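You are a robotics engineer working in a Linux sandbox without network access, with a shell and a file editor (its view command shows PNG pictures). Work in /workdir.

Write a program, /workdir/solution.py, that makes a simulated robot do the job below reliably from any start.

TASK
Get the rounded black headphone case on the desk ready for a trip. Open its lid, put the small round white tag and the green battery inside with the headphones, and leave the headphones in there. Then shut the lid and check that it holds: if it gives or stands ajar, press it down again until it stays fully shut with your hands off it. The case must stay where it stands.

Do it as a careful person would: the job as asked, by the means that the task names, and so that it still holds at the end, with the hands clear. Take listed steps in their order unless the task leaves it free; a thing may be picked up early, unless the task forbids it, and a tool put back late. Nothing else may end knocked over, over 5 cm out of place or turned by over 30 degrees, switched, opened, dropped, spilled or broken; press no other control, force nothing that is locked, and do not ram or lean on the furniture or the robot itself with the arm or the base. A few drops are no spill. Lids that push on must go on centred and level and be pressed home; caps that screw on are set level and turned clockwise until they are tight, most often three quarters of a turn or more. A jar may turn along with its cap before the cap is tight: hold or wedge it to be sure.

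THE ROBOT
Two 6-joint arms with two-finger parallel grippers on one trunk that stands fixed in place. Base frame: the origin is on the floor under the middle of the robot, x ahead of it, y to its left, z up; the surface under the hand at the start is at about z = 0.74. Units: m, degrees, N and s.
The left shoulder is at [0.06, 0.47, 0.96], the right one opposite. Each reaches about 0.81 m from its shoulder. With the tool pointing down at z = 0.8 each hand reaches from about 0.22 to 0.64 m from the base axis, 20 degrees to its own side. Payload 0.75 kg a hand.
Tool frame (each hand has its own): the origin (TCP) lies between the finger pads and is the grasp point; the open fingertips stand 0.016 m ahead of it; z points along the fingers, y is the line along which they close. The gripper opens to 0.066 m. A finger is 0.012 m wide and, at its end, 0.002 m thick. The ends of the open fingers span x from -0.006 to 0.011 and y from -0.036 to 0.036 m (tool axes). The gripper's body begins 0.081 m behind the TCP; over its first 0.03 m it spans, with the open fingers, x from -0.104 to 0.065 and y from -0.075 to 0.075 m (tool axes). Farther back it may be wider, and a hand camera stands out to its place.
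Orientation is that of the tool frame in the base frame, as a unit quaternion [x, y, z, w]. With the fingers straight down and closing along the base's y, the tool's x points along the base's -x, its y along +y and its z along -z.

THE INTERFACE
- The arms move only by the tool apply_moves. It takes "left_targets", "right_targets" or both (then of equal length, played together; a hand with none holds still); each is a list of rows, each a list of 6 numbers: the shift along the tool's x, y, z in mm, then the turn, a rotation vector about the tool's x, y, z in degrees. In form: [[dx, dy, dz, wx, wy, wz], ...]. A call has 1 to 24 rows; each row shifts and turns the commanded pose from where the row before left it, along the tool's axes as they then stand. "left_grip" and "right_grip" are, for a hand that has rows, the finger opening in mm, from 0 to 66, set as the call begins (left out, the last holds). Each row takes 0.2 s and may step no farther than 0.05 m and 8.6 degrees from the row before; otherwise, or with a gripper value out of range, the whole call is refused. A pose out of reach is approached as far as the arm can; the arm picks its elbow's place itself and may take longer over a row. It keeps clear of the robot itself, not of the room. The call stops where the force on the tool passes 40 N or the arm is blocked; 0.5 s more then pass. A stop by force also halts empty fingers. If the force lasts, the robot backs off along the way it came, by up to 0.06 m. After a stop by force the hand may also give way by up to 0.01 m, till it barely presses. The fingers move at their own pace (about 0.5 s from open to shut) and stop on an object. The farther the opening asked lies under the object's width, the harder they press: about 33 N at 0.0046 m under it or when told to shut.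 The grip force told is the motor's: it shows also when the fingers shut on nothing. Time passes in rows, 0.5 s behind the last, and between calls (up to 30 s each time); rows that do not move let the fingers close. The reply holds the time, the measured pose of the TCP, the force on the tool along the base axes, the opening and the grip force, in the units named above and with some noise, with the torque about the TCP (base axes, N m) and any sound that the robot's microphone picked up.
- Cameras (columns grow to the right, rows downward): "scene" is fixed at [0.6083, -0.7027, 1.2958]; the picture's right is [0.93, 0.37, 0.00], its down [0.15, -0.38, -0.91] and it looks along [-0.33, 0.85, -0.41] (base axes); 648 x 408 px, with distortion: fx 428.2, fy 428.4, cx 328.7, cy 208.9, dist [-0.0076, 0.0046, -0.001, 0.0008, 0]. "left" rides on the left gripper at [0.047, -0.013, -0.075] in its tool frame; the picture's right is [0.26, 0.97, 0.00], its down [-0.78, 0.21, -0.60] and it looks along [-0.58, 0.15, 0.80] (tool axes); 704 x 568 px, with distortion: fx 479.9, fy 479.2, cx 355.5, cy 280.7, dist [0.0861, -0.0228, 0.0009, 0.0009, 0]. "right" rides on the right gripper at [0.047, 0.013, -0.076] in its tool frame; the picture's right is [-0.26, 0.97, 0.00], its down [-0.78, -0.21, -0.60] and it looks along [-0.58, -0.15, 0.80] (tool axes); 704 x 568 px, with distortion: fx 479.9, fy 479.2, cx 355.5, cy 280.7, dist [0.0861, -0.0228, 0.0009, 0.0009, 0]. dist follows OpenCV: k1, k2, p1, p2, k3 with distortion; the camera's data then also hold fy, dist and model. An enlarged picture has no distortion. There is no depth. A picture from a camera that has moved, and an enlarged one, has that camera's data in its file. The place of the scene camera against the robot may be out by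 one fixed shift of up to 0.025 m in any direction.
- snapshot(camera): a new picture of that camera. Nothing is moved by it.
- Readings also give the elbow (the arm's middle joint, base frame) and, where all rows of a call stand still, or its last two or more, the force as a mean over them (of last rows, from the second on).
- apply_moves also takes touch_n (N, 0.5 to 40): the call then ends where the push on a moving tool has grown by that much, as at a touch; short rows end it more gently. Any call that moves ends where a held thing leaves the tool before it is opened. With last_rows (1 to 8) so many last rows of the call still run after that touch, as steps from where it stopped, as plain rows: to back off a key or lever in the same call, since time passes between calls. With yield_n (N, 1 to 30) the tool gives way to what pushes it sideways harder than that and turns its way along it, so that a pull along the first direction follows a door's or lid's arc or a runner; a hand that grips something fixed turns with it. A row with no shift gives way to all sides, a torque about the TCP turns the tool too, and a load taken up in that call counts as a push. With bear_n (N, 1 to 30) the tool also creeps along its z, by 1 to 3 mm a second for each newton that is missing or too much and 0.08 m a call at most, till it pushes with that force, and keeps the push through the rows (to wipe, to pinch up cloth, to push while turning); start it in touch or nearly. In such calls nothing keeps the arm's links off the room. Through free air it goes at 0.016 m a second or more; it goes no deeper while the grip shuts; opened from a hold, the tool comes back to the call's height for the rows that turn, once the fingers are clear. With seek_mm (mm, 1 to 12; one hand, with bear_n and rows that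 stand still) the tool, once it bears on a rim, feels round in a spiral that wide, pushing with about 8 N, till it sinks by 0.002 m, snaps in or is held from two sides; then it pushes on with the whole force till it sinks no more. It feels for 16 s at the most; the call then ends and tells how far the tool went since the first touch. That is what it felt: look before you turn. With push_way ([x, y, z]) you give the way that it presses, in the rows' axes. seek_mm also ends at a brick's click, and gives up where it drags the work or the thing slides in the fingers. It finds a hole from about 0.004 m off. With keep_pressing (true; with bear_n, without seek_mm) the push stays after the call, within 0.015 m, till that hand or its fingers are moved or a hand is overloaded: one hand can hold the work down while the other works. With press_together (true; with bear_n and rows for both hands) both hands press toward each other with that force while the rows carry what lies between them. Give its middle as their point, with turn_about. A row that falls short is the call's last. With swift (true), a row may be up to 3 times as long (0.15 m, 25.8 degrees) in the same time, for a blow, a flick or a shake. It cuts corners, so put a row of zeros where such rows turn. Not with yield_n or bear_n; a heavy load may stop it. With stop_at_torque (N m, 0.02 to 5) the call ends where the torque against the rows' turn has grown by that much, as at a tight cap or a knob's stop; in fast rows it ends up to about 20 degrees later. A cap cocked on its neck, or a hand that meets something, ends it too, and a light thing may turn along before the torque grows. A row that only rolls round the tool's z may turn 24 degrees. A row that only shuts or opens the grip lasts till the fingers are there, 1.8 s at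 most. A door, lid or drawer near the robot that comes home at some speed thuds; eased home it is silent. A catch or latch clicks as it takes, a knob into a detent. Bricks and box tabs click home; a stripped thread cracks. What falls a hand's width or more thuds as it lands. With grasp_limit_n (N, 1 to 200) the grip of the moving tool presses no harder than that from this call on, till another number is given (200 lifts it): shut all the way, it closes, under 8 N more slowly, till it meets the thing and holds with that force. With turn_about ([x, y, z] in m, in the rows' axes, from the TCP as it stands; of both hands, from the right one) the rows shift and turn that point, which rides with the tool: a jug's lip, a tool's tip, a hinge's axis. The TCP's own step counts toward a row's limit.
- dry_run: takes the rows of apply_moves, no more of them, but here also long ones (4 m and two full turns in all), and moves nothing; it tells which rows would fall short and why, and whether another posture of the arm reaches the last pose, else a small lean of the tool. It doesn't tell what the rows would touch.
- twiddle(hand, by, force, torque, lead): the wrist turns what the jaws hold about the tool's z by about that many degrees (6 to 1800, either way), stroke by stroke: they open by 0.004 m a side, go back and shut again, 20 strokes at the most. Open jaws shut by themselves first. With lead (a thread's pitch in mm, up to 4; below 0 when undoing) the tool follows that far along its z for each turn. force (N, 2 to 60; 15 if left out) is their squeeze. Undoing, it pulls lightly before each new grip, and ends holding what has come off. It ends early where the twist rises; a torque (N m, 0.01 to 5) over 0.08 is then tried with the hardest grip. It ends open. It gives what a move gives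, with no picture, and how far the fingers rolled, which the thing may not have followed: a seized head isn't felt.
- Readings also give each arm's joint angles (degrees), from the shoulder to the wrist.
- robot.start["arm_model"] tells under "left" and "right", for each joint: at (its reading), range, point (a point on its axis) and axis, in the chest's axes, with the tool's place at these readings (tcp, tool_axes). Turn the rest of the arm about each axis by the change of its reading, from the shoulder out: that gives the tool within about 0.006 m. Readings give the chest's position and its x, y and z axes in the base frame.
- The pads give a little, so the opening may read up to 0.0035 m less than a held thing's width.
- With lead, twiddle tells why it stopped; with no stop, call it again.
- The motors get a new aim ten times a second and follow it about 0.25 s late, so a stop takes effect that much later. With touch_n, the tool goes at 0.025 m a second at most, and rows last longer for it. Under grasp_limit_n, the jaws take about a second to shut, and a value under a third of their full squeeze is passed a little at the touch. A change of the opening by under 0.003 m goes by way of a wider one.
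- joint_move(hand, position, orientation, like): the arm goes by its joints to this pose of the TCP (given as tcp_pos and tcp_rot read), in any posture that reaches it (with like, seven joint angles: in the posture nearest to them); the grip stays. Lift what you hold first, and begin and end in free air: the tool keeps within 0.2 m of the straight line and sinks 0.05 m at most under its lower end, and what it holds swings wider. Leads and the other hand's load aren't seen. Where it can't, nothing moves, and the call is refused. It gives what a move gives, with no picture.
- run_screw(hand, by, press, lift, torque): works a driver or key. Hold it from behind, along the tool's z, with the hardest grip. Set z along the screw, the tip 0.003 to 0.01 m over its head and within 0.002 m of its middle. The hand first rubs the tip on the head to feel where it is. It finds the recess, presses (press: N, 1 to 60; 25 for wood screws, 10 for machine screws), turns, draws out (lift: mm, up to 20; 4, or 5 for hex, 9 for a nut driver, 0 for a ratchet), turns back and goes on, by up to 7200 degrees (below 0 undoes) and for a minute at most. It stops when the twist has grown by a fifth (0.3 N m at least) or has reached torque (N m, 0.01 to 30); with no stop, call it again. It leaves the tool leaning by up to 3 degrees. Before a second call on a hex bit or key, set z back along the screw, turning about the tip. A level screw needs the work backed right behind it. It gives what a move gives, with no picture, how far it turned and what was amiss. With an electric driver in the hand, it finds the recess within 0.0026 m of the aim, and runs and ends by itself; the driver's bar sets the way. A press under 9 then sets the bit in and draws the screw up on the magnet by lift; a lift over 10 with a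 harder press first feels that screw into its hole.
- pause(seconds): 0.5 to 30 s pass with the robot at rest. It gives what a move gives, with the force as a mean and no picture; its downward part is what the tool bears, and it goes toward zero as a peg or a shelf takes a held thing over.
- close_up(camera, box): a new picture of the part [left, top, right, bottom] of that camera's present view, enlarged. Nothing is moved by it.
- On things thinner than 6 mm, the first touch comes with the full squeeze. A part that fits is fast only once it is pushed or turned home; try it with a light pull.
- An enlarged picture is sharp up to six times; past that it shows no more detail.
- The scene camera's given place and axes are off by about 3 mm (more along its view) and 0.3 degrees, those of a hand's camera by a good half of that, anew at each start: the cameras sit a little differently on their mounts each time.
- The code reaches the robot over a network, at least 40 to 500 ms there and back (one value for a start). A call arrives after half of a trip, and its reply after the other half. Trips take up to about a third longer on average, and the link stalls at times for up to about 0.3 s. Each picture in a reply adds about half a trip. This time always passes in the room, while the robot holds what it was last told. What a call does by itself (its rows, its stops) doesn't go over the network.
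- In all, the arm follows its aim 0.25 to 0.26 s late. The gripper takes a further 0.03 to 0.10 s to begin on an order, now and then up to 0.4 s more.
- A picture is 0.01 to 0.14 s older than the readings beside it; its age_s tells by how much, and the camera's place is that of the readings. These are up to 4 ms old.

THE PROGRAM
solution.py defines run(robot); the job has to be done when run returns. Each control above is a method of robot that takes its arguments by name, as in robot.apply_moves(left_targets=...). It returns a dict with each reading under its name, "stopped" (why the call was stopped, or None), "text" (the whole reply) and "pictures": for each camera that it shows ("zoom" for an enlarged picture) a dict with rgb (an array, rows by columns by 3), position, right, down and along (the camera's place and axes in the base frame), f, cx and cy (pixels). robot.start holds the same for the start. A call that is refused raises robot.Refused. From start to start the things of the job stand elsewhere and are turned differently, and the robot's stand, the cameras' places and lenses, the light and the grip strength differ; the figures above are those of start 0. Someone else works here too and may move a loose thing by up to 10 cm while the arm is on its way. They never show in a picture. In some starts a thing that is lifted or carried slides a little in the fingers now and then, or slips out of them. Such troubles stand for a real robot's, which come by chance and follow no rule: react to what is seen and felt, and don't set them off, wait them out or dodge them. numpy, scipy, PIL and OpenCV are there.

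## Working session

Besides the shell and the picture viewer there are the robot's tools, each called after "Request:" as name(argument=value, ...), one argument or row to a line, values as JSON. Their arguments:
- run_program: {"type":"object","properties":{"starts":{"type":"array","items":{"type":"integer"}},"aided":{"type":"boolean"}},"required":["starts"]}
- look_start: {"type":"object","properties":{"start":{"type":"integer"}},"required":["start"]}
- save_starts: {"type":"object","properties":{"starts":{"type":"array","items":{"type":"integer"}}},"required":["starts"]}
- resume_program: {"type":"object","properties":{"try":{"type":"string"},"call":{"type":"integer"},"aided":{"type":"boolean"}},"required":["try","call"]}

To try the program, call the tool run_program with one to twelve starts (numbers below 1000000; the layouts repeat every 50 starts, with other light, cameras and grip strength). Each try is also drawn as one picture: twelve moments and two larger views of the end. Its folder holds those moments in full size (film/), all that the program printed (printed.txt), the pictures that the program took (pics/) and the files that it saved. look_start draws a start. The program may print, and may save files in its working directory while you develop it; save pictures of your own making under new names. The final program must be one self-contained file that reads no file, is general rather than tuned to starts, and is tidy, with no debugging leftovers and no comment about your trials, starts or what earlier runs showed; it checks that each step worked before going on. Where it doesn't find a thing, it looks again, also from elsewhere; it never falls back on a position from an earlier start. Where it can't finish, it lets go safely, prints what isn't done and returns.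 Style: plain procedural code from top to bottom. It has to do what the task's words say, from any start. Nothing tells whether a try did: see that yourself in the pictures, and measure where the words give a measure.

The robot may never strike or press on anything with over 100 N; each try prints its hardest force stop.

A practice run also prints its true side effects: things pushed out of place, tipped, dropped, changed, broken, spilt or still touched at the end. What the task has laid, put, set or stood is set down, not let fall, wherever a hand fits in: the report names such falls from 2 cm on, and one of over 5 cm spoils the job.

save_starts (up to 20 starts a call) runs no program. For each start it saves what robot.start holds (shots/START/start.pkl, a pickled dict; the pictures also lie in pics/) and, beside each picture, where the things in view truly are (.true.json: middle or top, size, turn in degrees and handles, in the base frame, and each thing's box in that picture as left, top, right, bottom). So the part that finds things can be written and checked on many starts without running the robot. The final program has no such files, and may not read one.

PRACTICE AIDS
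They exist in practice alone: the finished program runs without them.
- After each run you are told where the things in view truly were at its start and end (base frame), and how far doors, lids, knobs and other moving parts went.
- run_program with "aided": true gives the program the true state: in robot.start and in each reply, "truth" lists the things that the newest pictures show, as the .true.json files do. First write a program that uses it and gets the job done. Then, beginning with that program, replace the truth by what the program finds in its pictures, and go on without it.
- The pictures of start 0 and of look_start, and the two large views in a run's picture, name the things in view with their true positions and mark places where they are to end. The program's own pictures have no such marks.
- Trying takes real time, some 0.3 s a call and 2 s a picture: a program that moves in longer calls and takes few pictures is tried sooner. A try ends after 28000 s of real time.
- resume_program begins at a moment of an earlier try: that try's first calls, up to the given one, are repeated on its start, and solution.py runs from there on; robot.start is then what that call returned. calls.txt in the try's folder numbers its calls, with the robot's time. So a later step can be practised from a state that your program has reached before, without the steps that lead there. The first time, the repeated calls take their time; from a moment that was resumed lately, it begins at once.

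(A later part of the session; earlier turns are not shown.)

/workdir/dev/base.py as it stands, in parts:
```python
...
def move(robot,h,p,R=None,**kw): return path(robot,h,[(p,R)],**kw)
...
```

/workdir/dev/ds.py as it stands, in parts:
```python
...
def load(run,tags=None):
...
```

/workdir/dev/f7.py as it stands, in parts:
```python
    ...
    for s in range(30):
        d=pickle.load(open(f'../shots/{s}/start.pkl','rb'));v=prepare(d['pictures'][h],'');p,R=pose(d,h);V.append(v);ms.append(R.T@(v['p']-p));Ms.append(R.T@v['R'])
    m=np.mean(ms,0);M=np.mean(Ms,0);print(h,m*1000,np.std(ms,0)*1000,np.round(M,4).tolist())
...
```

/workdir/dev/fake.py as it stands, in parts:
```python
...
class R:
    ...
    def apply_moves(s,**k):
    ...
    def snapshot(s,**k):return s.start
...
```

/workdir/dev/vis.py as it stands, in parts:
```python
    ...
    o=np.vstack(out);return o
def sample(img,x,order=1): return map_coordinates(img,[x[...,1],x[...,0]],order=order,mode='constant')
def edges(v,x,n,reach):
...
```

```bash
mkdir -p /workdir/src; cd /workdir/src; cat > a_head.py <<'E'
"""Pack the headphone case: open it, put the tag and the battery in, shut it and check it.

Lengths are in metres and angles in degrees. A pose is a 4 x 4 matrix in the base frame.
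The case's frame lies on the desk under its middle, with the hinge at +y and the tab at -y.
"""
import cv2
import numpy as np
from scipy.ndimage import map_coordinates
from scipy.optimize import least_squares
from scipy.spatial.transform import Rotation

# The robot. Joint angles are those of the six joints that move.
HANDS = ("left", "right")
SIDE = {"left": 1, "right": -1}
MIRROR = {"left": np.array([-1, 1, 1, -1, 1, -1]), "right": np.ones(6)}
JOINT_LOW = np.array([-170, -98, 8, -168, -99, -168])
JOINT_HIGH = np.array([170, 66, 170, 168, 120, 168])
LAG_AHEAD = np.array([0.15, 0.25, 0.6, 0.25, 0.3, 0.2])
LAG_BEHIND = np.array([-0.15, -1.45, -0.45, -0.3, -0.4, -0.2])
WRIST_REACH = 0.596
WRIST_TO_TCP = 0.1997
FINGERTIP = np.array([0.003, 0, 0.016])
OPEN = 66

# The desk and the case.
DESK = 0.74
HALF_SIZE = np.array([0.0823, 0.1071])
CORNER = 0.0455
SEAM = 0.046
HEIGHT = 0.0908
ROUNDING = np.array([0.0217, 0.0245])
HINGE = np.array([0, 0.108, SEAM])
TAB_HALF_WIDTH = 0.0135
TAB_END = -0.1227
TAB_HEIGHT = 0.0513

# What is known so far; run() fills these.
ARMS = {}
CASE = {}


class Unfinished(Exception):
    """A step could not be done; the message says why."""


# ---------------------------------------------------------------- geometry

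def turn(vector):
    """The matrix of a rotation vector."""
    return cv2.Rodrigues(np.radians(np.asarray(vector, float)))[0]


def turn_vector(matrix):
    return Rotation.from_matrix(matrix).as_rotvec(degrees=True)


def pose(place=(0, 0, 0), axes=np.eye(3)):
    result = np.eye(4)
    result[:3, :3], result[:3, 3] = axes, place
    return result


def transform(frame, points):
    return np.asarray(points) @ frame[:3, :3].T + frame[:3, 3]


def unit(vectors):
    return vectors / (np.linalg.norm(vectors, axis=-1, keepdims=True) + 1e-12)


def shifted(frame, shift):
    return pose(frame[:3, 3] + shift, frame[:3, :3])


def pointing(heading, pitch, roll=0):
    """Tool axes for a compass heading and a downward pitch; at roll 0 the camera is below."""
    return turn((0, 0, heading)) @ turn((0, 90 + pitch, 0)) @ turn((0, 0, roll))


def tip_pose(place, axes):
    """The tool's pose that puts the middle of the fingertips at this place."""
    return pose(place - axes @ FINGERTIP, axes)


def case_frame(place=None):
    x, y, yaw = CASE["place"] if place is None else place
    return pose((x, y, DESK), turn((0, 0, yaw)))


def lid_frame(angle):
    """Takes points of the shut lid to where they are at this opening, in the case's frame."""
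    axes = turn((-angle, 0, 0))
    return pose(HINGE - axes @ HINGE, axes)


# ---------------------------------------------------------------- kinematics

def shoulder(hand):
    return np.array([0.06, 0.47 * SIDE[hand], 0.96])


def arm_shape(hand, joints):
    """The elbow's place and the tool's pose."""
    q = joints * MIRROR[hand]
    upper = turn((0, 0, q[0])) @ turn((0, q[1], 0))
    elbow = shoulder(hand) + upper @ (0.06, 0, 0.3)
    fore = upper @ turn((0, q[2] - 90, 0))
    axes = fore @ turn((q[3], 0, 0)) @ turn((0, q[4], 0)) @ turn((q[5], 0, 0)) @ turn((0, 90, 0))
    return elbow, pose(elbow + 0.3 * fore[:, 0] + WRIST_TO_TCP * axes[:, 2], axes)


def tool_pose(hand, joints):
    return arm_shape(hand, joints)[1]


def joints_for(hand, tool):
    """Joint angles for a tool pose with the wrist bent downward, or None if there are none."""
    wrist = tool[:3, 3] - WRIST_TO_TCP * tool[:3, 2] - shoulder(hand)
    span, upper, bend = np.linalg.norm(wrist), np.hypot(0.06, 0.3), np.arctan2(0.06, 0.3)
    if not 0.15 < span < WRIST_REACH:
        return None
    at_elbow = np.arccos((span ** 2 - upper ** 2 - 0.09) / (0.6 * upper))
    at_shoulder = np.arccos((span ** 2 + upper ** 2 - 0.09) / (2 * span * upper))
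    q = np.degrees([np.arctan2(wrist[1], wrist[0]),
                    np.arccos(wrist[2] / span) - at_shoulder - bend, at_elbow + bend])
    rest = (turn((0, 0, q[0])) @ turn((0, q[1] + q[2] - 90, 0))).T @ tool[:3, :3] @ turn((0, -90, 0))
    q = np.r_[q, np.degrees([np.arctan2(rest[1, 0], -rest[2, 0]), np.arccos(np.clip(rest[0, 0], -1, 1)),
                             np.arctan2(rest[0, 1], rest[0, 2])])] * MIRROR[hand]
    return q if np.all((q > JOINT_LOW) & (q < JOINT_HIGH)) and q[4] > 10 else None


def joints_now(hand):
    return ARMS[hand]["read"] + ARMS[hand]["offset"]


def tool_now(hand):
    return tool_pose(hand, joints_now(hand))


def poses_between(first, last, step, turn_step):
    """Evenly spaced poses after the first, up to the last."""
    shift = last[:3, 3] - first[:3, 3]
    swing = turn_vector(first[:3, :3].T @ last[:3, :3])
    count = int(max(np.linalg.norm(shift) / step, np.linalg.norm(swing) / turn_step)) + 1
    return [pose(first[:3, 3] + share * shift, first[:3, :3] @ turn(share * swing))
            for share in np.arange(1, count + 1) / count]


def joints_between(first, last, step):
    count = int(np.max(np.abs(last - first) / (step * np.array([1, 1, 1, 2, 2, 2.5])))) + 1
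    return list(np.linspace(first, last, count + 1)[1:])

E
cat > b_room.py <<'E'

# ---------------------------------------------------------------- free space

def hand_points(opening):
    """Points on the hand's surface in the tool frame: those of the fingers, and the rest."""
    half = opening / 2000
    fingers = [(x, sign * y, z) for z in np.linspace(0.016, -0.064, 9) for sign in (-1, 1)
               for x in (-0.002 - 0.21 * (0.016 - z), 0.008 + 0.2 * (0.016 - z))
               for y in (half, min(half + 0.002 + 0.45 * (0.016 - z), 0.075))]
    body = [(x, y, z) for z in (-0.081, -0.111) for x in (-0.03, 0.035) for y in np.linspace(-0.075, 0.075, 7)]
    body += [(x, y, z) for z in (-0.078, -0.111) for x in (-0.104, -0.07, 0.065) for y in (-0.03, 0, 0.03)]
    body += [(x, y, z) for x, z in ((-0.12, -0.15), (-0.04, -0.19), (0.04, -0.15), (0.04, -0.21))
             for y in (-0.035, 0.035)]
    return np.array(fingers), np.array(body)


def box_distance(points, low, high):
    beyond = np.maximum(np.subtract(low, points), np.subtract(points, high))
    return np.linalg.norm(np.maximum(beyond, 0), axis=1) + np.minimum(beyond.max(axis=1), 0)


def shell_distance(points, upward):
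    """Distance from one half of the case, taken as solid: the lid (1) or the base (-1)."""
    core = HALF_SIZE - CORNER
    outward = box_distance(points[:, :2], -core, core) - CORNER
    rise = (points[:, 2] - SEAM) * upward
    dome = box_distance(np.c_[outward, rise], (-1, -1), (-0.02, SEAM - 0.02)) - 0.02
    return np.maximum(dome, -rise)


def room_distance(points):
    """Distance from the case and from the borders of the free part of the desk around it."""
    local = transform(np.linalg.inv(case_frame()), points)
    base = shell_distance(local, -1)
    if CASE["lid"] > 60:
        pocket = -box_distance(local, (-0.05, -0.015, -1), (0.05, 0.075, 1))
        base = np.maximum(base, pocket)
    lid = shell_distance(transform(np.linalg.inv(lid_frame(CASE["lid"])), local), 1)
    around = points - np.r_[CASE["place"][:2], DESK]
    return np.min([base, lid, 0.15 - around[:, 0],
                   box_distance(around, (-0.22, 0.27, -1), (1, 1, 0.125)),
                   box_distance(around, (-0.2, -1, -1), (1, -0.37, 0.06)),
                   box_distance(points, (-1, -1, -1), (0.185, 1, 0.84))], axis=0)


def clearance(hand, joints, opening=OPEN, fingers_may_touch=False):
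    """The least room around the arm; the fingers' part in it may be left out."""
    elbow, tool = arm_shape(hand, joints)
    fingers, body = (transform(tool, points) for points in hand_points(opening))
    forearm = np.linspace(tool[:3, 3] - WRIST_TO_TCP * tool[:3, 2], elbow, 6)
    room = [room_distance(body).min(), body[:, 2].min() - DESK,
            room_distance(forearm).min() - 0.045, forearm[:, 2].min() - DESK - 0.045]
    if not fingers_may_touch:
        room += [room_distance(fingers).min(), fingers[:, 2].min() - DESK]
    return min(room)

E
cat > c_move.py <<'E'

# ---------------------------------------------------------------- moving

def take_readings(reply):
    for hand in HANDS:
        ARMS[hand]["read"] = np.delete(np.array(reply[hand + "_joint angles"], float), 2)
        ARMS[hand]["gap"] = reply[hand + "_finger_gap"]
        ARMS[hand]["tcp"] = reply[hand + "_tcp_pos"], reply[hand + "_tcp_rot"]


def send(robot, hand, aims, swift=False, **options):
    """Command these joint angles, one row each. Returns the last reply."""
    arm = ARMS[hand]
    rows, last = [], tool_pose(hand, arm["aim"])
    for aim in aims:
        for following in poses_between(last, tool_pose(hand, aim), *((0.14, 24) if swift else (0.048, 8.4))):
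            step = np.linalg.inv(last) @ following
            rows.append([float(value) for value in (*step[:3, 3] * 1000, *turn_vector(step[:3, :3]))])
            last = following
    if swift:
        options["swift"] = True
    for first in range(0, len(rows), 24):
        reply = robot.apply_moves(**{hand + "_targets": rows[first:first + 24]}, **options)
        take_readings(reply)
        if reply["stopped"]:
            arm["aim"] = arm["read"].copy()
            return reply
    arm["aim"] = aims[-1]
    return reply


def drive(robot, hand, path, **options):
    """Follow true joint angles, aiming beyond them by what each joint's friction holds back."""
    arm = ARMS[hand]
    last, lag, aims = joints_now(hand), arm["aim"] - arm["read"], []
    for joints in path:
        lag = np.clip(lag + 4 * (joints - last), LAG_BEHIND, LAG_AHEAD)
        aims.append(joints - arm["offset"] + lag)
        last = joints
    return send(robot, hand, aims, **options)


def settle(robot, hand, goal, tolerance=0.001, tries=5):
    """Nudge the joints until the tool rests at the goal. Returns how far off it stays."""
    arm, joints = ARMS[hand], joints_for(hand, goal)
    for attempt in range(tries + 1):
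        miss = np.linalg.norm(tool_now(hand)[:3, 3] - goal[:3, 3])
        if miss < tolerance or attempt == tries or joints is None:
            return miss
        error, lag = joints - joints_now(hand), arm["aim"] - arm["read"]
        lag = np.where(error > 0.12, np.maximum(lag, 0.5 * LAG_AHEAD), lag)
        lag = np.where(error < -0.12, np.minimum(lag, 0.7 * LAG_BEHIND), lag)
        if send(robot, hand, [arm["read"] + error + np.clip(lag, -3, 2)] * 2)["stopped"]:
            return miss


def glide(robot, hand, goals, step=0.012, **options):
    """Move the tool along straight lines through these poses, one step per row."""
    path, last = [], tool_now(hand)
    for goal in goals:
        path += [joints_for(hand, between) for between in poses_between(last, goal, step, 400 * step)]
        last = goal
    if path[-1] is None:
        raise Unfinished(f"the {hand} arm cannot reach where it has to go")
    return drive(robot, hand, [joints for joints in path if joints is not None], **options)


def grip(robot, hand, opening, **options):
    """Set the finger opening (mm) and return the gap that results."""
    ARMS[hand]["opening"] = opening
    send(robot, hand, [ARMS[hand]["aim"]] * 3, **{hand + "_grip": opening}, **options)
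    return ARMS[hand]["gap"]


def rest_joints(hand):
    return joints_for(hand, pose((0.26, 0.31 * SIDE[hand], 1.06), pointing(0, 90)))


def raised(hand, joints, height):
    """A posture above the given one and a little nearer to the shoulder."""
    tool = tool_pose(hand, joints)
    inward = unit(np.r_[(shoulder(hand) - tool[:3, 3])[:2], 0])
    for retreat in (0.2, 0.6, 1.0):
        result = joints_for(hand, shifted(tool, height * (retreat * inward + (0, 0, 1))))
        if result is not None:
            return result
    return joints


def route(hand, goal, step=3.5):
    """Joint angles that lead to the goal through free space, or None."""
    start, opening = joints_now(hand), ARMS[hand]["opening"]
    needed = min(0.025, *(clearance(hand, end, opening) - 0.003 for end in (start, goal)))
    detours = [[]]
    for height in (0.04, 0.09, 0.16):
        up, down = raised(hand, start, height), raised(hand, goal, height)
        detours += [[up], [down], [up, down]]
    detours += [[rest_joints(hand)], [up, rest_joints(hand), down]]
    for detour in detours:
        stops = [start, *detour, goal]
        path = [joints for first, last in zip(stops, stops[1:]) for joints in joints_between(first, last, step)]
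        if all(clearance(hand, joints, opening) >= needed for joints in path):
            return path
    return None


def travel(robot, hand, goal, step=3.5):
    """Go to these joint angles through free space. Returns whether the arm got there."""
    path = None if goal is None else route(hand, goal, step)
    return path is not None and not drive(robot, hand, path)["stopped"]


def rest(robot, hand):
    if np.abs(joints_now(hand) - rest_joints(hand)).max() > 8:
        travel(robot, hand, rest_joints(hand))

E
cat > d_see.py <<'E'

# ---------------------------------------------------------------- pictures

def camera_mount(hand, shift=(0, 0, 0)):
    """A hand camera's pose in the tool frame."""
    right = unit(np.array([0.2562 * SIDE[hand], 0.9666, 0]))
    along = unit(np.array([-0.5773, 0.1531 * SIDE[hand], 0.8020]))
    down = unit(np.cross(along, right))
    return pose(np.add((0.0471, -0.0125 * SIDE[hand], -0.0755), shift), np.c_[right, down, np.cross(right, down)])


def camera_pose(view, offset=None, mount=None):
    """Where the camera truly was, given the joints' zero offsets and the shift of its mount."""
    hand = view["hand"]
    offset = ARMS[hand]["offset"] if offset is None else offset
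    mount = ARMS[hand]["mount"] if mount is None else mount
    return tool_pose(hand, view["read"] + offset) @ camera_mount(hand, mount)


def make_view(hand, picture):
    """An undistorted picture, with a mask of what the open fingers leave free."""
    rgb = np.ascontiguousarray(picture["rgb"][..., :3])
    height, width = rgb.shape[:2]
    lens = np.array([[picture["f"], 0, picture["cx"]], [0, picture.get("fy", picture["f"]), picture["cy"]], [0, 0, 1]])
    maps = cv2.initUndistortRectifyMap(lens, np.array(picture.get("dist", np.zeros(5)), float), None, lens,
                                       (width, height), cv2.CV_32FC1)
    free = np.ones((height, width), np.uint8)
    for finger in ([(-50, 405), (195, 190), (225, 190), (243, 245), (180, 580), (-50, 580)],
                   [(760, 110), (505, 100), (505, 185), (715, 545), (760, 545)]):
        cv2.fillPoly(free, [np.int32([(x if hand == "right" else 711 - x, y) for x, y in finger])], 0)
    free = cv2.erode(cv2.remap(free, *maps, cv2.INTER_NEAREST), np.ones((5, 5), np.uint8), borderValue=0)
    rgb = cv2.remap(rgb, *maps, cv2.INTER_LINEAR)
    return {"hand": hand, "read": ARMS[hand]["read"], "lens": lens, "rgb": rgb, "free": free,
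            "red": cv2.GaussianBlur(rgb[..., 0].astype(np.float32), (0, 0), 0.8)}


def take_view(robot, hand):
    send(robot, hand, [ARMS[hand]["aim"]])
    return make_view(hand, robot.snapshot(camera=hand)["pictures"][hand])


def to_pixels(view, points):
    """Pixels of points given in the camera's frame."""
    return (points / np.maximum(points[..., 2:], 0.01) @ view["lens"].T)[..., :2]


def on_level(view, pixels, height):
    """Where the rays through these pixels meet a level plane at this height over the desk."""
    camera = camera_pose(view)
    rays = np.insert(np.asarray(pixels, float), 2, 1, axis=-1) @ np.linalg.inv(view["lens"]).T @ camera[:3, :3].T
    return camera[:3, 3] + rays * (DESK + height - camera[2, 3]) / np.minimum(rays[..., 2:], -1e-3)


def viewpoint(hand, eye, target, camera_side):
    """Joint angles that put the camera at the eye, looking at the target, on that side of the hand."""
    def frame(along, side):
        across = unit(np.cross(along, side))
        return np.c_[along, across, np.cross(along, across)]
    mount = camera_mount(hand)
    axes = frame(unit(np.subtract(target, eye)), camera_side) @ frame(mount[:3, 2], (1, 0, 0)).T
    joints = joints_for(hand, pose(eye - axes @ mount[:3, 3], axes))
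    return joints if joints is not None and clearance(hand, joints) > 0.03 else None


def sample(image, pixels, order):
    return map_coordinates(image, [pixels[..., 1], pixels[..., 0]], order=order, mode="constant")


def find_edges(view, pixels, normals, reach):
    """The step from dark to bright along each normal: its pixel, whether there is one, whether it is in view."""
    steps = np.arange(-reach - 4, reach + 5.0)
    lines = pixels[:, None] + steps[None, :, None] * normals[:, None]
    red, free = sample(view["red"], lines, 1), sample(view["free"], lines, 0) > 0
    level = np.log(red + 30)
    sharp = 1.5 * (level[:, 5:-3] - level[:, 3:-5])
    broad = (level[:, 7:-1] + level[:, 8:] - level[:, 1:-7] - level[:, :-8]) / 2
    score = np.minimum(sharp, broad) * (free[:, 8:] & free[:, :-8]) * (1 - 0.3 * np.abs(steps[4:-4]) / reach)
    near = np.clip(score.argmax(axis=1)[:, None] + np.arange(-2, 3), 0, score.shape[1] - 1)
    weights = np.maximum(np.take_along_axis(red[:, 5:-3] - red[:, 3:-5], near, axis=1), 0) ** 2 + 1e-9
    offsets = (weights * steps[4:-4][near]).sum(axis=1) / weights.sum(axis=1)
    in_view = free[:, len(steps) // 2]
    return pixels + offsets[:, None] * normals, (score.max(axis=1) > 0.2) & in_view, in_view


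# ---------------------------------------------------------------- seeing the case

def ring(inset, height):
    angles = np.linspace(0, np.pi / 2, 5)
    corner = HALF_SIZE - CORNER + (CORNER - inset) * np.c_[np.cos(angles), np.sin(angles)]
    points = np.vstack([corner * signs for signs in ((1, 1), (-1, 1), (-1, -1), (1, -1))])
    return np.insert(points, 2, height, axis=1)


def case_parts():
    """The case as convex pieces: the corners of each, and whether it belongs to the lid."""
    angles = np.linspace(0, np.pi / 2, 7)
    profile = ROUNDING * (1 - np.c_[np.cos(angles), np.sin(angles)])
    base = np.vstack([ring(inset, rise) for inset, rise in profile] + [ring(0, SEAM)])
    lid = np.vstack([ring(inset, HEIGHT - drop) for inset, drop in profile] + [ring(0, SEAM)])
    bead = np.vstack([ring(-0.0018, SEAM - 0.0035), ring(-0.0018, SEAM - 0.0005)])
    tab = np.array([(x, y, TAB_HEIGHT + z) for x in (-TAB_HALF_WIDTH, TAB_HALF_WIDTH)
                    for y in (TAB_END, -0.1) for z in (-0.002, 0.002)])
    return [(base, False), (bead, False), (lid, True), (bead + (0, 0, 0.004), True), (tab, True)]


def case_pixels(view, camera, state, points, on_lid):
    """Pixels of points on the case. The state: x, y, yaw, lid angle, the camera's shift and turn."""
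    seen_from = np.linalg.inv(camera @ pose(state[4:7], turn(state[7:]))) @ case_frame(state[:3])
    points = np.where(np.reshape(on_lid, (-1, 1)), transform(lid_frame(state[3]), points), points)
    return to_pixels(view, transform(seen_from, points))


def case_outline(view, camera, state):
    """Points spread along the case's silhouette, whether each is on the lid, and its outward normal."""
    hulls = []
    for points, on_lid in case_parts():
        pixels = case_pixels(view, camera, state, points, on_lid)
        order = cv2.convexHull(pixels.astype(np.float32), returnPoints=False)[:, 0]
        sides = np.roll(pixels[order], -1, axis=0) - pixels[order]
        hulls.append((points[order], on_lid, pixels[order], sides, unit(sides[:, ::-1] * (1, -1))))
    outline = []
    for index, (points, on_lid, _, sides, normals) in enumerate(hulls):
        ends = np.r_[0, np.cumsum(np.linalg.norm(sides, axis=1) + 1e-9)]
        spots = np.interp(np.arange(2, ends[-1], max(5, ends[-1] / 500)), ends, np.arange(len(ends)))
        side, share = spots.astype(int), spots[:, None] % 1
        spread = points[side] * (1 - share) + np.roll(points, -1, axis=0)[side] * share
        pixels = case_pixels(view, camera, state, spread, on_lid)
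        outside = np.all([(pixels @ other[4].T - (other[2] * other[4]).sum(axis=1)).max(axis=1) > 0
                          for other in hulls[:index] + hulls[index + 1:]], axis=0)
        outline.append(np.c_[spread, np.full(len(side), on_lid), normals[side]][outside])
    outline = np.vstack(outline)
    return outline[:, :3], outline[:, 3] > 0, outline[:, 4:]


def search_case(view, state, reach):
    """The state with the case shifted to where its dark shape fits best, within so many pixels."""
    camera, pad = camera_pose(view), reach // 4
    bright = np.clip((view["red"] - 95) / 30, -1, 1) * view["free"]
    bright = cv2.resize(bright, None, fx=0.25, fy=0.25, interpolation=cv2.INTER_AREA)
    shape = np.zeros(np.add(bright.shape, 2 * pad), np.uint8)
    for points, on_lid in case_parts():
        corners = np.int32(np.round(case_pixels(view, camera, state, points, on_lid) / 4)) + pad
        cv2.fillConvexPoly(shape, cv2.convexHull(corners), 1)
    band = np.ones((9, 9), np.uint8)
    pattern = (cv2.dilate(shape, band) - 2.3 * shape + cv2.erode(shape, band)).astype(np.float32)
    best = np.array(cv2.minMaxLoc(cv2.matchTemplate(pattern, bright, cv2.TM_CCORR))[3])
    middle = case_pixels(view, camera, state, HINGE[None] * (0, 0, 1), False)[0] + 4 * (pad - best)
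    return np.r_[on_level(view, middle, SEAM)[:2], state[2:]]


def fit_case(view, state, spread, reaches=(20, 14, 9, 6, 4, 3)):
    """Refine a state on the picture's edges; spread is how far each of its numbers may be off."""
    camera, guess, nudges = camera_pose(view), state, 1e-3 * np.diag(spread)
    for reach in reaches:
        points, on_lid, normals = case_outline(view, camera, state)
        edges, found, in_view = find_edges(view, case_pixels(view, camera, state, points, on_lid), normals, reach)
        marks = points[found], on_lid[found], normals[found], edges[found]
        scale = max(1, reach / 3)
        for _ in range(3):
            misses = edge_misses(view, camera, state, marks)
            slopes = np.array([edge_misses(view, camera, state + nudge, marks) - misses for nudge in nudges]) * 1e3
            weighted = slopes / (4 * (scale ** 2 + misses ** 2))
            state = state - spread * np.linalg.solve(weighted @ slopes.T + np.eye(len(state)),
                                                     weighted @ misses + (state - guess) / spread)
    close = np.abs(edge_misses(view, camera, state, marks)) < 1.5
    return {"view": view, "state": state, "marks": [column[close] for column in marks],
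            "count": close.sum(), "share": close.sum() / max(in_view.sum(), 50)}


def edge_misses(view, camera, state, marks):
    points, on_lid, normals, edges = marks
    return ((case_pixels(view, camera, state, points, on_lid) - edges) * normals).sum(axis=1)


def rough_sighting(view, place=None):
    """The shut case as a camera of uncertain pose sees it: near a place, or anywhere in the picture."""
    reach = 320 if place is None else 100
    if place is None:
        place = np.r_[on_level(view, view["lens"][:2, 2], SEAM)[:2], 0]
    state = search_case(view, np.r_[place, np.zeros(7)], reach)
    spread = np.array([0.03, 0.03, 8, 1e-3, 0.01, 0.01, 0.01, 3, 3, 3])
    return fit_case(view, search_case(view, state, 40), spread)


# ---------------------------------------------------------------- calibration

def measure_mount(views):
    """How the camera sits shifted on its hand, from the fingers' outline in its own pictures."""
    hand = views[0]["hand"]
    view = dict(views[0], red=np.max([each["red"] for each in views], axis=0), free=np.ones_like(views[0]["free"]))
    corners = np.array([(-0.0062, 0.033, -0.004), (-0.002, 0.033, 0.016), (0.0079, 0.033, 0.016),
                        (0.0079, 0.035, 0.016), (0.0119, 0.0444, -0.004)])
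    sides = [(corners[index] * (1, sign, 1), corners[index + 1] * (1, sign, 1))[::sign]
             for sign in (-1, 1) for index in (0, 1, 3)]
    points = np.vstack([np.linspace(first, last, 12)[2:-2] for first, last in sides])
    ahead = points + np.repeat([0.01 * (last - first) for first, last in sides], 8, axis=0)

    def pixels(shift, spots):
        return to_pixels(view, transform(np.linalg.inv(camera_mount(hand, shift / 1000)), spots))

    shift = np.zeros(3)
    for reach in (20, 10, 4):
        normals = unit(pixels(shift, ahead) - pixels(shift, points))[:, ::-1] * (1, -1)
        edges, found, _ = find_edges(view, pixels(shift, points), normals, reach)
        shift = least_squares(lambda s: np.r_[((pixels(s, points) - edges) * normals).sum(axis=1)[found], s / 2],
                              shift, loss="soft_l1").x
    return shift / 1000


def solve_calibration(sightings):
    """Fit the joints' zero offsets and the case's place to all sightings. Returns the miss of each in pixels."""
    spread = np.array([2, 1, 1.5, 4, 2, 4, 0.0006, 0.0006, 0.0006])
    mounts = {hand: ARMS[hand]["mount"] for hand in HANDS}

    def split(numbers):
        return {hand: numbers[3 + 9 * index:12 + 9 * index] * spread for index, hand in enumerate(HANDS)}

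    def misses(numbers):
        errors, state, result = split(numbers), np.r_[numbers[:3], np.zeros(7)], []
        for sighting in sightings:
            view = sighting["view"]
            offset, mount = np.split(errors[view["hand"]], [6])
            camera = camera_pose(view, offset, mounts[view["hand"]] + mount)
            result.append(edge_misses(view, camera, state, sighting["marks"]))
        return result

    numbers = np.r_[CASE["place"], np.zeros(18)]
    for scale in (20, 1):
        numbers = least_squares(lambda n: np.r_[np.concatenate(misses(n)) / 2, n[3:]], numbers,
                                loss="soft_l1", f_scale=scale, x_scale="jac", max_nfev=30).x
    CASE["place"] = numbers[:3]
    for hand, errors in split(numbers).items():
        ARMS[hand]["offset"], ARMS[hand]["mount"] = errors[:6], mounts[hand] + errors[6:]
    return [np.median(np.abs(each)) for each in misses(numbers)]

E
cat > e_steps.py <<'E'

# ---------------------------------------------------------------- finding the case

def find_case(robot, views):
    """Look for the shut case, first in the given views and then from other places."""
    for hand, swing in (("right", -12), ("left", -12), ("right", -28), ("left", -28), (None, 0)):
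        best = max((rough_sighting(view) for view in views), key=lambda sighting: sighting["share"])
        if best["share"] > 0.6:
            CASE["place"] = best["state"][:3]
            return
        if hand:
            drive(robot, hand, joints_between(joints_now(hand), ARMS[hand]["start"] + (swing, 0, 0, 0, 0, 0), 3))
            views = [take_view(robot, hand)]
    raise Unfinished("the case was not found")


def calibrate(robot):
    """Look at the case from several postures of each arm, and learn how their readings are off."""
    sightings = []
    for hand in HANDS:
        side, views = SIDE[hand], []
        ARMS[hand]["mount"] = np.zeros(3)
        for eye, target, camera_side in (((-0.20, 0.10, 0.36), (0, 0, 0.05), (-1, 0, 0)),
                                         ((-0.24, 0.08, 0.26), (0, 0, 0.05), (-1, 0, 0)),
                                         ((-0.12, 0.22, 0.30), (0, 0.02, 0.05), (-0.5, 1, 0)),
                                         ((-0.05, 0.13, 0.34), (0, 0, 0.05), (-0.3, -1, 0)),
                                         ((-0.02, 0.16, 0.23), (0, 0.08, 0.05), (-0.2, -1, 0))):
            eye, target = transform(case_frame(np.r_[CASE["place"][:2], 0]), np.multiply([eye, target], (1, side, 1)))
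            if travel(robot, hand, viewpoint(hand, eye, target, np.multiply(camera_side, (1, side, 1)))):
                views.append(take_view(robot, hand))
                sightings.append(rough_sighting(views[-1], CASE["place"]))
        if views:
            ARMS[hand]["mount"] = measure_mount(views)
        if hand == "left":
            rest(robot, hand)
    return sightings, solve_calibration([s for s in sightings if s["share"] > 0.5])


def begin(robot):
    for hand in HANDS:
        ARMS[hand] = {"offset": np.zeros(6), "mount": np.zeros(3), "opening": OPEN}
    take_readings(robot.start)
    for hand in HANDS:
        ARMS[hand]["aim"] = ARMS[hand]["start"] = ARMS[hand]["read"]
    CASE.update(lid=0)
    find_case(robot, [make_view(hand, robot.start["pictures"][hand]) for hand in HANDS])
    rest(robot, "right")

E
cat > z_dev.py <<'E'

import pickle as _pk, time as _time
np.set_printoptions(precision=3, suppress=True, linewidth=220)
_LOG = []
def _truth(r):
    return {t['name']: t for t in r.get('truth', []) if 'centre' in t}
def tr(robot, tag='', c='scene'):
    T = _truth(robot.snapshot(camera=c)); l = T.get('headphone case lid', {}); k = T.get('headphone case', {})
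    print('  ', tag, 'lid', l.get('now'), 'piv', l.get('pivot'), 'case', k.get('centre'), k.get('yaw'), k.get('tilt'))
    return T
class _Spy:
    def __init__(s, robot): s.r = robot; s.start = robot.start; s.Refused = robot.Refused; _LOG.append(('start', {}, robot.start, None))
    def __getattr__(s, name):
        def call(**k):
            import copy, traceback
            r = getattr(s.r, name)(**k)
            _LOG.append((name, k, r, copy.deepcopy(dict(ARMS=ARMS, CASE=CASE, stack=[f.name for f in traceback.extract_stack()[-7:-1]]))))
            heard = [l for l in r['text'].split('\n') if 'heard' in l]
            if r['stopped'] or heard: print('  [call', len(_LOG) - 1, _LOG[-1][3]['stack'][-3:], r['stopped'], heard, ']')
            return r
        return call
_run = run
def run(robot):
    try: _run(_Spy(robot))
    finally: _pk.dump(_LOG, open('log.pkl', 'wb'))
E
cat > /workdir/dev/t1.py <<'E'
import pickle,json,glob,time
exec(''.join(open(f).read() for f in sorted(glob.glob('/workdir/src/[a-e]_*.py'))))
np.set_printoptions(precision=3,suppress=True,linewidth=200)
for s in range(30):
    d=pickle.load(open(f'../shots/{s}/start.pkl','rb'))
    for hand in HANDS:ARMS[hand] = {"offset": np.zeros(6), "mount": np.zeros(3), "opening": OPEN}
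    take_readings(d);T=[t for c in('scene','left','right') for t in json.load(open(f'../shots/{s}/pics/000_{c}.true.json'))['things'] if t['name']=='headphone case lid'][0]['pivot']
    t=time.time();S=[rough_sighting(make_view(h,d['pictures'][h])) for h in HANDS]
    print(s,T[:2],*[(str((x['state'][:3]-[T[0],T[1]-.108,0]).round(2)),int(x['count']),round(float(x['share']),2)) for x in S],round(time.time()-t,1))
E
cd ../dev; python3 t1.py
```

```text
0 [0.51, 0.078] ('[ 0.37 -0.   -1.35]', 19, 0.21) ('[ 0.01 -0.02 -3.63]', 99, 0.98) 0.3
1 [0.51, 0.078] ('[0.  0.  1.8]', 66, 0.93) ('[ 0.29  0.01 -0.39]', 23, 0.21) 0.3
2 [0.56, 0.078] ('[0.35 0.   2.32]', 19, 0.22) ('[-0.16 -0.31 -3.05]', 61, 0.45) 0.3
3 [0.51, 0.128] ('[ 0.36  0.05 -1.31]', 24, 0.23) ('[0.41 0.03 3.89]', 22, 0.22) 0.3
4 [0.56, 0.128] ('[ 0.38 -0.   -2.76]', 17, 0.2) ('[ 0.36 -0.01 -2.89]', 20, 0.21) 0.3
5 [0.51, 0.078] ('[0.32 0.11 2.8 ]', 21, 0.2) ('[ 0.01 -0.02 -1.32]', 105, 0.99) 0.3
6 [0.56, 0.078] ('[ 0.   -0.   -2.26]', 63, 0.97) ('[-0.01  0.02  3.45]', 81, 1.0) 0.3
7 [0.51, 0.028] ('[ 0.36  0.02 -0.04]', 19, 0.19) ('[ 0.38 -0.   -3.42]', 23, 0.23) 0.3
8 [0.56, 0.028] ('[ 0.38  0.02 -2.01]', 15, 0.16) ('[ 0.02 -0.02 -2.23]', 91, 1.0) 0.3
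9 [0.51, 0.028] ('[0.38 0.04 2.39]', 19, 0.19) ('[ 0.35 -0.02 -6.41]', 25, 0.24) 0.3
10 [0.51, 0.078] ('[ 0.33  0.02 -3.59]', 19, 0.2) ('[-0.   0.   0.2]', 85, 1.0) 0.3
11 [0.51, 0.128] ('[ 0.   0.  -1.6]', 73, 0.94) ('[ 0.32 -0.33 -5.65]', 31, 0.31) 0.3
12 [0.56, 0.078] ('[-0.    0.01  0.36]', 72, 0.94) ('[ 0.39 -0.    2.35]', 20, 0.23) 0.3
13 [0.51, 0.028] ('[0.42 0.01 3.69]', 18, 0.19) ('[ 0.37 -0.06 -1.45]', 24, 0.25) 0.3
14 [0.51, 0.128] ('[0.41 0.02 0.98]', 24, 0.24) ('[ 0.35  0.01 -0.56]', 21, 0.2) 0.3
15 [0.51, 0.128] ('[0.01 0.02 1.76]', 73, 0.94) ('[ 0.01 -0.01 -0.47]', 87, 1.0) 0.3
16 [0.51, 0.078] ('[0.31 0.04 0.59]', 20, 0.19) ('[ 0.32 -0.35 -3.87]', 21, 0.24) 0.3
17 [0.56, 0.028] ('[0.34 0.03 3.61]', 16, 0.18) ('[ 0.33  0.02 -3.33]', 23, 0.21) 0.3
18 [0.51, 0.128] ('[ 0.01  0.01 -0.9 ]', 74, 0.94) ('[ 0.   -0.02 -2.26]', 99, 1.0) 0.3
19 [0.56, 0.078] ('[0.4  0.06 2.1 ]', 26, 0.28) ('[-0.    0.01  1.68]', 93, 1.0) 0.3
20 [0.51, 0.028] ('[ 0.02  0.04 -3.17]', 47, 0.55) ('[ 0.32 -0.36 -5.19]', 28, 0.27) 0.3
21 [0.51, 0.078] ('[ 0.36 -0.01 -3.31]', 17, 0.17) ('[0.35 0.04 5.  ]', 24, 0.23) 0.2
22 [0.51, 0.078] ('[ 0.37 -0.    1.4 ]', 18, 0.19) ('[ 0.34 -0.42 -5.63]', 26, 0.29) 0.2
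23 [0.51, 0.078] ('[0.01 0.02 1.14]', 70, 0.92) ('[ 0.   -0.01 -3.37]', 92, 1.0) 0.2
24 [0.51, 0.078] ('[ 0.41 -0.03  2.18]', 22, 0.27) ('[ 0.36 -0.03  0.4 ]', 32, 0.29) 0.2
25 [0.56, 0.028] ('[-0.    0.01  1.87]', 56, 0.9) ('[ 0.42 -0.02  0.41]', 23, 0.26) 0.2
26 [0.51, 0.078] ('[0.01 0.02 0.56]', 68, 0.84) ('[ 0.01 -0.01 -1.67]', 87, 1.0) 0.2
27 [0.51, 0.028] ('[0.37 0.46 5.33]', 9, 0.1) ('[ 0.35 -0.35 -5.26]', 21, 0.26) 0.2
28 [0.51, 0.078] ('[ 0.41 -0.02 -0.68]', 21, 0.27) ('[ 0.32 -0.38 -7.32]', 26, 0.28) 0.2
29 [0.56, 0.128] ('[ 0.37  0.03 -2.54]', 19, 0.19) ('[ 0.02 -0.02 -2.89]', 78, 1.0) 0.2
```

```bash
cd /workdir/src; python3 - <<'E'
s=open('d_see.py').read()
a=s.index('def search_case');b=s.index('def fit_case')
s=s[:a]+'''def search_case(view, state, reach, count=1):
    """States with the case shifted to where its dark shape fits best, within so many pixels."""
    camera, pad = camera_pose(view), reach // 4
    bright = np.clip((view["red"] - 95) / 30, -1, 1) * view["free"]
    bright = cv2.resize(bright, None, fx=0.25, fy=0.25, interpolation=cv2.INTER_AREA)
    shape = np.zeros(np.add(bright.shape, 2 * pad), np.uint8)
    for points, on_lid in case_parts():
        corners = np.int32(np.round(case_pixels(view, camera, state, points, on_lid) / 4)) + pad
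        cv2.fillConvexPoly(shape, cv2.convexHull(corners), 1)
    band = np.ones((9, 9), np.uint8)
    pattern = (cv2.dilate(shape, band) - 2.05 * shape + cv2.erode(shape, band)).astype(np.float32)
    score = cv2.matchTemplate(pattern, bright, cv2.TM_CCORR)
    middle = case_pixels(view, camera, state, np.array([(0, 0, SEAM)]), False)[0]
    states = []
    for _ in range(count):
        lowest, _, _, best = cv2.minMaxLoc(score)
        cv2.circle(score, best, 14, lowest, -1)
        states.append(np.r_[on_level(view, middle + 4 * (pad - np.array(best)), SEAM)[:2], state[2:]])
    return states


'''+s[b:]
a=s.index('    reach = 320 if place');b=s.index('# ---------------------------------------------------------------- calibration')
s=s[:a]+'''    reach, count = (320, 6) if place is None else (100, 2)
    if place is None:
        place = np.r_[on_level(view, view["lens"][:2, 2], SEAM)[:2], 0]
    spread = np.array([0.03, 0.03, 8, 1e-3, 0.01, 0.01, 0.01, 3, 3, 3])
    sightings = [fit_case(view, search_case(view, state, 40)[0], spread)
                 for state in search_case(view, np.r_[place, np.zeros(7)], reach, count)]
    return max(sightings, key=lambda sighting: sighting["share"])


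'''+s[b:]
open('d_see.py','w').write(s)
E
cd ../dev; python3 t1.py | awk '{$1=$1};1' | cut -c1-110
```

```text
0 [0.51, 0.078] ('[0.25 0.37 8.5 ]', 23, 0.3) ('[ 0.01 -0.02 -3.63]', 99, 0.98) 1.1
1 [0.51, 0.078] ('[0. 0.01 2.28]', 67, 0.93) ('[-0.02 0.01 2.52]', 79, 1.0) 1.0
2 [0.56, 0.078] ('[-0. 0.01 2.01]', 57, 0.97) ('[-0. 0.01 -0.44]', 56, 1.0) 1.2
3 [0.51, 0.128] ('[-0.01 -0.01 -1.17]', 75, 0.88) ('[-0.01 0.01 4.56]', 72, 0.99) 1.6
4 [0.56, 0.128] ('[ 0. 0.02 -1.35]', 58, 0.91) ('[ 0. -0.02 -2.33]', 66, 1.0) 1.6
5 [0.51, 0.078] ('[-0.02 -0.01 0.95]', 37, 0.74) ('[ 0.01 -0.02 -1.32]', 105, 0.99) 1.5
6 [0.56, 0.078] ('[ 0. -0. -2.26]', 63, 0.97) ('[-0.01 0.02 3.45]', 81, 1.0) 1.1
7 [0.51, 0.028] ('[0.01 0.01 0.08]', 54, 0.86) ('[ 0. -0. -2.57]', 70, 1.0) 1.2
8 [0.56, 0.028] ('[-0.01 -0. -0.53]', 40, 0.8) ('[ 0.02 -0.02 -2.23]', 91, 1.0) 1.3
9 [0.51, 0.028] ('[ 0.01 -0.01 2.41]', 36, 0.72) ('[-0.01 0.01 -2.44]', 71, 0.92) 1.3
10 [0.51, 0.078] ('[-0.02 -0.02 -4.89]', 71, 0.89) ('[-0. 0. 0.2]', 85, 1.0) 1.4
11 [0.51, 0.128] ('[ 0. 0.01 -1. ]', 74, 0.95) ('[-0.01 0.02 2.46]', 48, 0.89) 1.1
12 [0.56, 0.078] ('[-0. 0.01 0.36]', 72, 0.94) ('[ 0.01 -0.01 1.03]', 66, 0.99) 1.3
13 [0.51, 0.028] ('[0.01 0.01 2.89]', 54, 0.92) ('[ 0.01 -0.01 -2.27]', 91, 0.94) 1.0
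14 [0.51, 0.128] ('[0.02 0.01 1.58]', 52, 0.88) ('[-0. -0. 0.53]', 82, 1.0) 1.0
15 [0.51, 0.128] ('[0.01 0.02 1.76]', 73, 0.94) ('[ 0.01 -0.01 -0.47]', 87, 1.0) 1.0
16 [0.51, 0.078] ('[-0.02 -0.03 -0.54]', 59, 0.89) ('[-0.01 0.01 3.48]', 77, 1.0) 1.1
17 [0.56, 0.028] ('[-0.02 -0.01 -0.16]', 37, 0.74) ('[-0.02 0.02 1.81]', 69, 0.97) 1.1
18 [0.51, 0.128] ('[ 0.01 0.01 -0.9 ]', 74, 0.94) ('[ 0. -0.02 -2.26]', 99, 1.0) 1.1
19 [0.56, 0.078] ('[-0.04 0.35 1.72]', 28, 0.31) ('[-0. 0.01 1.68]', 93, 1.0) 1.1
20 [0.51, 0.028] ('[ 0.02 0.01 -0.67]', 70, 0.86) ('[-0.01 0.01 2.3 ]', 93, 1.0) 1.0
21 [0.51, 0.078] ('[-0.01 -0.02 -5.3 ]', 59, 0.86) ('[-0.01 0.02 7.16]', 81, 0.99) 1.3
22 [0.51, 0.078] ('[-0. 0. -0.25]', 58, 0.88) ('[ 0.01 -0.02 -1.08]', 64, 0.93) 1.1
23 [0.51, 0.078] ('[0.01 0.02 1.14]', 70, 0.92) ('[ 0. -0.01 -3.37]', 92, 1.0) 0.9
24 [0.51, 0.078] ('[0. 0.01 1.91]', 57, 0.88) ('[-0.01 0.02 3.94]', 89, 0.97) 0.9
25 [0.56, 0.028] ('[-0. 0.01 1.81]', 56, 0.9) ('[0. 0. 0.44]', 55, 1.0) 1.1
26 [0.51, 0.078] ('[0.01 0.02 0.56]', 68, 0.84) ('[ 0.01 -0.01 -1.67]', 87, 1.0) 1.1
27 [0.51, 0.028] ('[ 0.01 -0.01 1.26]', 34, 0.68) ('[ 0. -0. 0.08]', 90, 0.95) 1.1
28 [0.51, 0.078] ('[0.02 0.01 1.02]', 59, 0.92) ('[-0. 0. -0.02]', 94, 0.97) 1.0
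29 [0.56, 0.128] ('[0.26 0.43 8.25]', 23, 0.31) ('[ 0.02 -0.02 -2.89]', 78, 1.0) 1.2
```

```bash
cd /workdir/dev; cat > mk.sh <<'E'
#!/bin/bash
# usage: mk.sh [experiment file]  -> solution.py with the logging tail
cd /workdir; cat src/[a-y]_*.py $1 src/z_dev.py > solution.py; python3 -c "import ast;ast.parse(open('/workdir/solution.py').read())"
E
chmod +x mk.sh; cat > x1.py <<'E'

def run(robot):
    begin(robot)
    S, m = calibrate(robot)
    print('share', np.array([s['share'] for s in S]).round(2), 'miss', np.round(m, 2), 'place', (CASE['place'] * [1e3, 1e3, 1]).round(1))
    tr(robot, 'start')
    h = 'right'; C = case_frame()
    def at(angle, pitch, back=0.0, up=0.0):
        tip = transform(lid_frame(angle), (0, -0.1135, TAB_HEIGHT - 0.0005)) + (0, -back, up)
        return C @ tip_pose(tip, pointing(90, pitch))
    print('travel', travel(robot, h, joints_for(h, at(0, 20, 0.04, 0.03))))
    grip(robot, h, 44)
    glide(robot, h, [at(0, 20, 0.02)]); print('settle', settle(robot, h, at(0, 20, 0.02)))
    glide(robot, h, [at(0, 20)], step=0.004); print('settle', settle(robot, h, at(0, 20)))
    print('gap', grip(robot, h, 0)); tr(robot, 'pinched')
    glide(robot, h, [at(7, 20, 0.006)], step=0.012); tr(robot, '7')
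    for a, p in ((20, 15), (40, 10), (60, 5), (72, 0)):
        prev = {20: 7, 40: 20, 60: 40, 72: 60}[a]
        glide(robot, h, [at(b, p) for b in np.linspace(prev, a, 5)[1:]]); tr(robot, f'{a} gap {ARMS[h]["gap"]}')
    grip(robot, h, 44); tr(robot, 'released')
E
./mk.sh dev/x1.py; cat > t2.py <<'E'
import pickle,json,glob,time
exec(''.join(open(f).read() for f in sorted(glob.glob('/workdir/src/[a-e]_*.py'))))
np.set_printoptions(precision=0,suppress=True,linewidth=200)
for cx in(.51,.56):
  for cy in(-.08,.02):
    CASE.update(place=np.array([cx,cy,0]),lid=0)
    for hand in HANDS:
        side=SIDE[hand];ARMS[hand]={"offset": np.zeros(6), "mount": np.zeros(3), "opening": OPEN,'read':rest_joints(hand)};o=[]
        for eye, target, camera_side in (((-0.20, 0.10, 0.36), (0, 0, 0.05), (-1, 0, 0)),
                                         ((-0.24, 0.08, 0.26), (0, 0, 0.05), (-1, 0, 0)),
                                         ((-0.12, 0.22, 0.30), (0, 0.02, 0.05), (-0.5, 1, 0)),
                                         ((-0.05, 0.13, 0.34), (0, 0, 0.05), (-0.3, -1, 0)),
                                         ((-0.02, 0.16, 0.23), (0, 0.08, 0.05), (-0.2, -1, 0))):
            eye, target = transform(case_frame(), np.multiply([eye, target], (1, side, 1)))
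            q=viewpoint(hand, eye, target, np.multiply(camera_side, (1, side, 1)))
            if q is not None:
                p=route(hand,q);ARMS[hand]['read']=q;o.append(f'{q}{p and len(p)}')
            else:o.append('None')
        print(cx,cy,hand,*o)
    print([joints_for('right',case_frame()@tip_pose(transform(lid_frame(a), (0, -0.1135, TAB_HEIGHT)), pointing(90, p))) for a,p in((0,20),(40,10),(60,5),(72,0),(72,-10))])
print(rest_joints('left'),clearance('left',rest_joints('left')))
E
python3 t2.py
```

```text
0.51 -0.08 left [51. 26. 64. 22. 70. 47.]14 [59. 23. 87.  9. 36. 55.]7 [ 43.  31.  63.   9.  82. -22.]9 [36. 30. 77. 66. 45. 68.]11 None
0.51 -0.08 right [36.  4. 97. 27. 67. 28.]7 [ 45.   2. 119.  26.  31.  27.]7 [ 27.  12.  92.  10.  74. -40.]8 [18. 17. 99. 71. 58. 50.]11 [ 13.  31. 101.  80.  56.  38.]4
[array([   9.,   51.,   91.,   84.,   69., -139.]), array([  15.,   38.,   91.,   91.,   72., -128.]), array([  21.,   37.,   85.,   97.,   69., -123.]), array([  26.,   40.,   79.,  104.,   68., -122.]), array([  26.,   45.,   80.,  114.,   75., -130.])]
0.51 0.02 left [43. 11. 87. 26. 66. 35.]9 [ 51.   9. 109.  19.  31.  39.]7 [ 34.  18.  84.  10.  75. -33.]9 [25. 21. 93. 71. 52. 55.]11 None
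0.51 0.02 right [46. 17. 79. 24. 67. 40.]11 [ 55.  15. 101.  15.  32.  46.]7 [ 38.  22.  77.  10.  77. -28.]9 [30. 24. 88. 70. 49. 60.]11 [26. 35. 92. 83. 48. 45.]4
[array([  21.,   54.,   83.,   91.,   61., -133.]), array([  26.,   43.,   80.,   96.,   63., -122.]), array([  32.,   45.,   69.,   99.,   59., -116.]), array([  35.,   51.,   60.,  104.,   57., -114.]), array([  36.,   54.,   60.,  116.,   63., -124.])]
0.56 -0.08 left [47. 35. 49. 23. 77. 45.]18 [54. 29. 79. 13. 41. 48.]9 [ 40.  41.  45.   9.  90. -24.]10 [33. 39. 62. 61. 51. 74.]12 None
0.56 -0.08 right [32. 12. 86. 28. 71. 25.]9 [ 39.   8. 110.  29.  35.  21.]7 [ 24.  21.  80.  10.  79. -42.]9 [16. 25. 85. 68. 61. 55.]12 [12. 38. 87. 75. 59. 45.]4
[array([   9.,   57.,   75.,   80.,   70., -130.]), array([  13.,   46.,   75.,   88.,   73., -119.]), array([  20.,   46.,   68.,   94.,   70., -114.]), array([  24.,   49.,   62.,   99.,   68., -113.]), array([  24.,   53.,   62.,  110.,   73., -120.])]
0.56 0.02 left [38. 19. 76. 26. 71. 33.]11 [ 46.  15. 101.  22.  35.  32.]8 [ 30.  26.  71.  10.  81. -35.]9 [23. 29. 79. 67. 56. 61.]11 None
0.56 0.02 right [42. 24. 67. 25. 73. 38.]13 [50. 20. 93. 18. 37. 39.]8 [ 34.  31.  62.  10.  83. -31.]9 [27. 33. 73. 66. 54. 65.]11 [23. 43. 78. 76. 51. 54.]3
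[array([  19.,   61.,   66.,   85.,   63., -123.]), array([  24.,   52.,   63.,   90.,   64., -113.]), array([  29.,   56.,   49.,   93.,   61., -104.]), array([ 33.,  64.,  34.,  95.,  58., -99.]), None]
[ 39. -20. 110.  -0.  89.  39.] 0.19525624189766644
```

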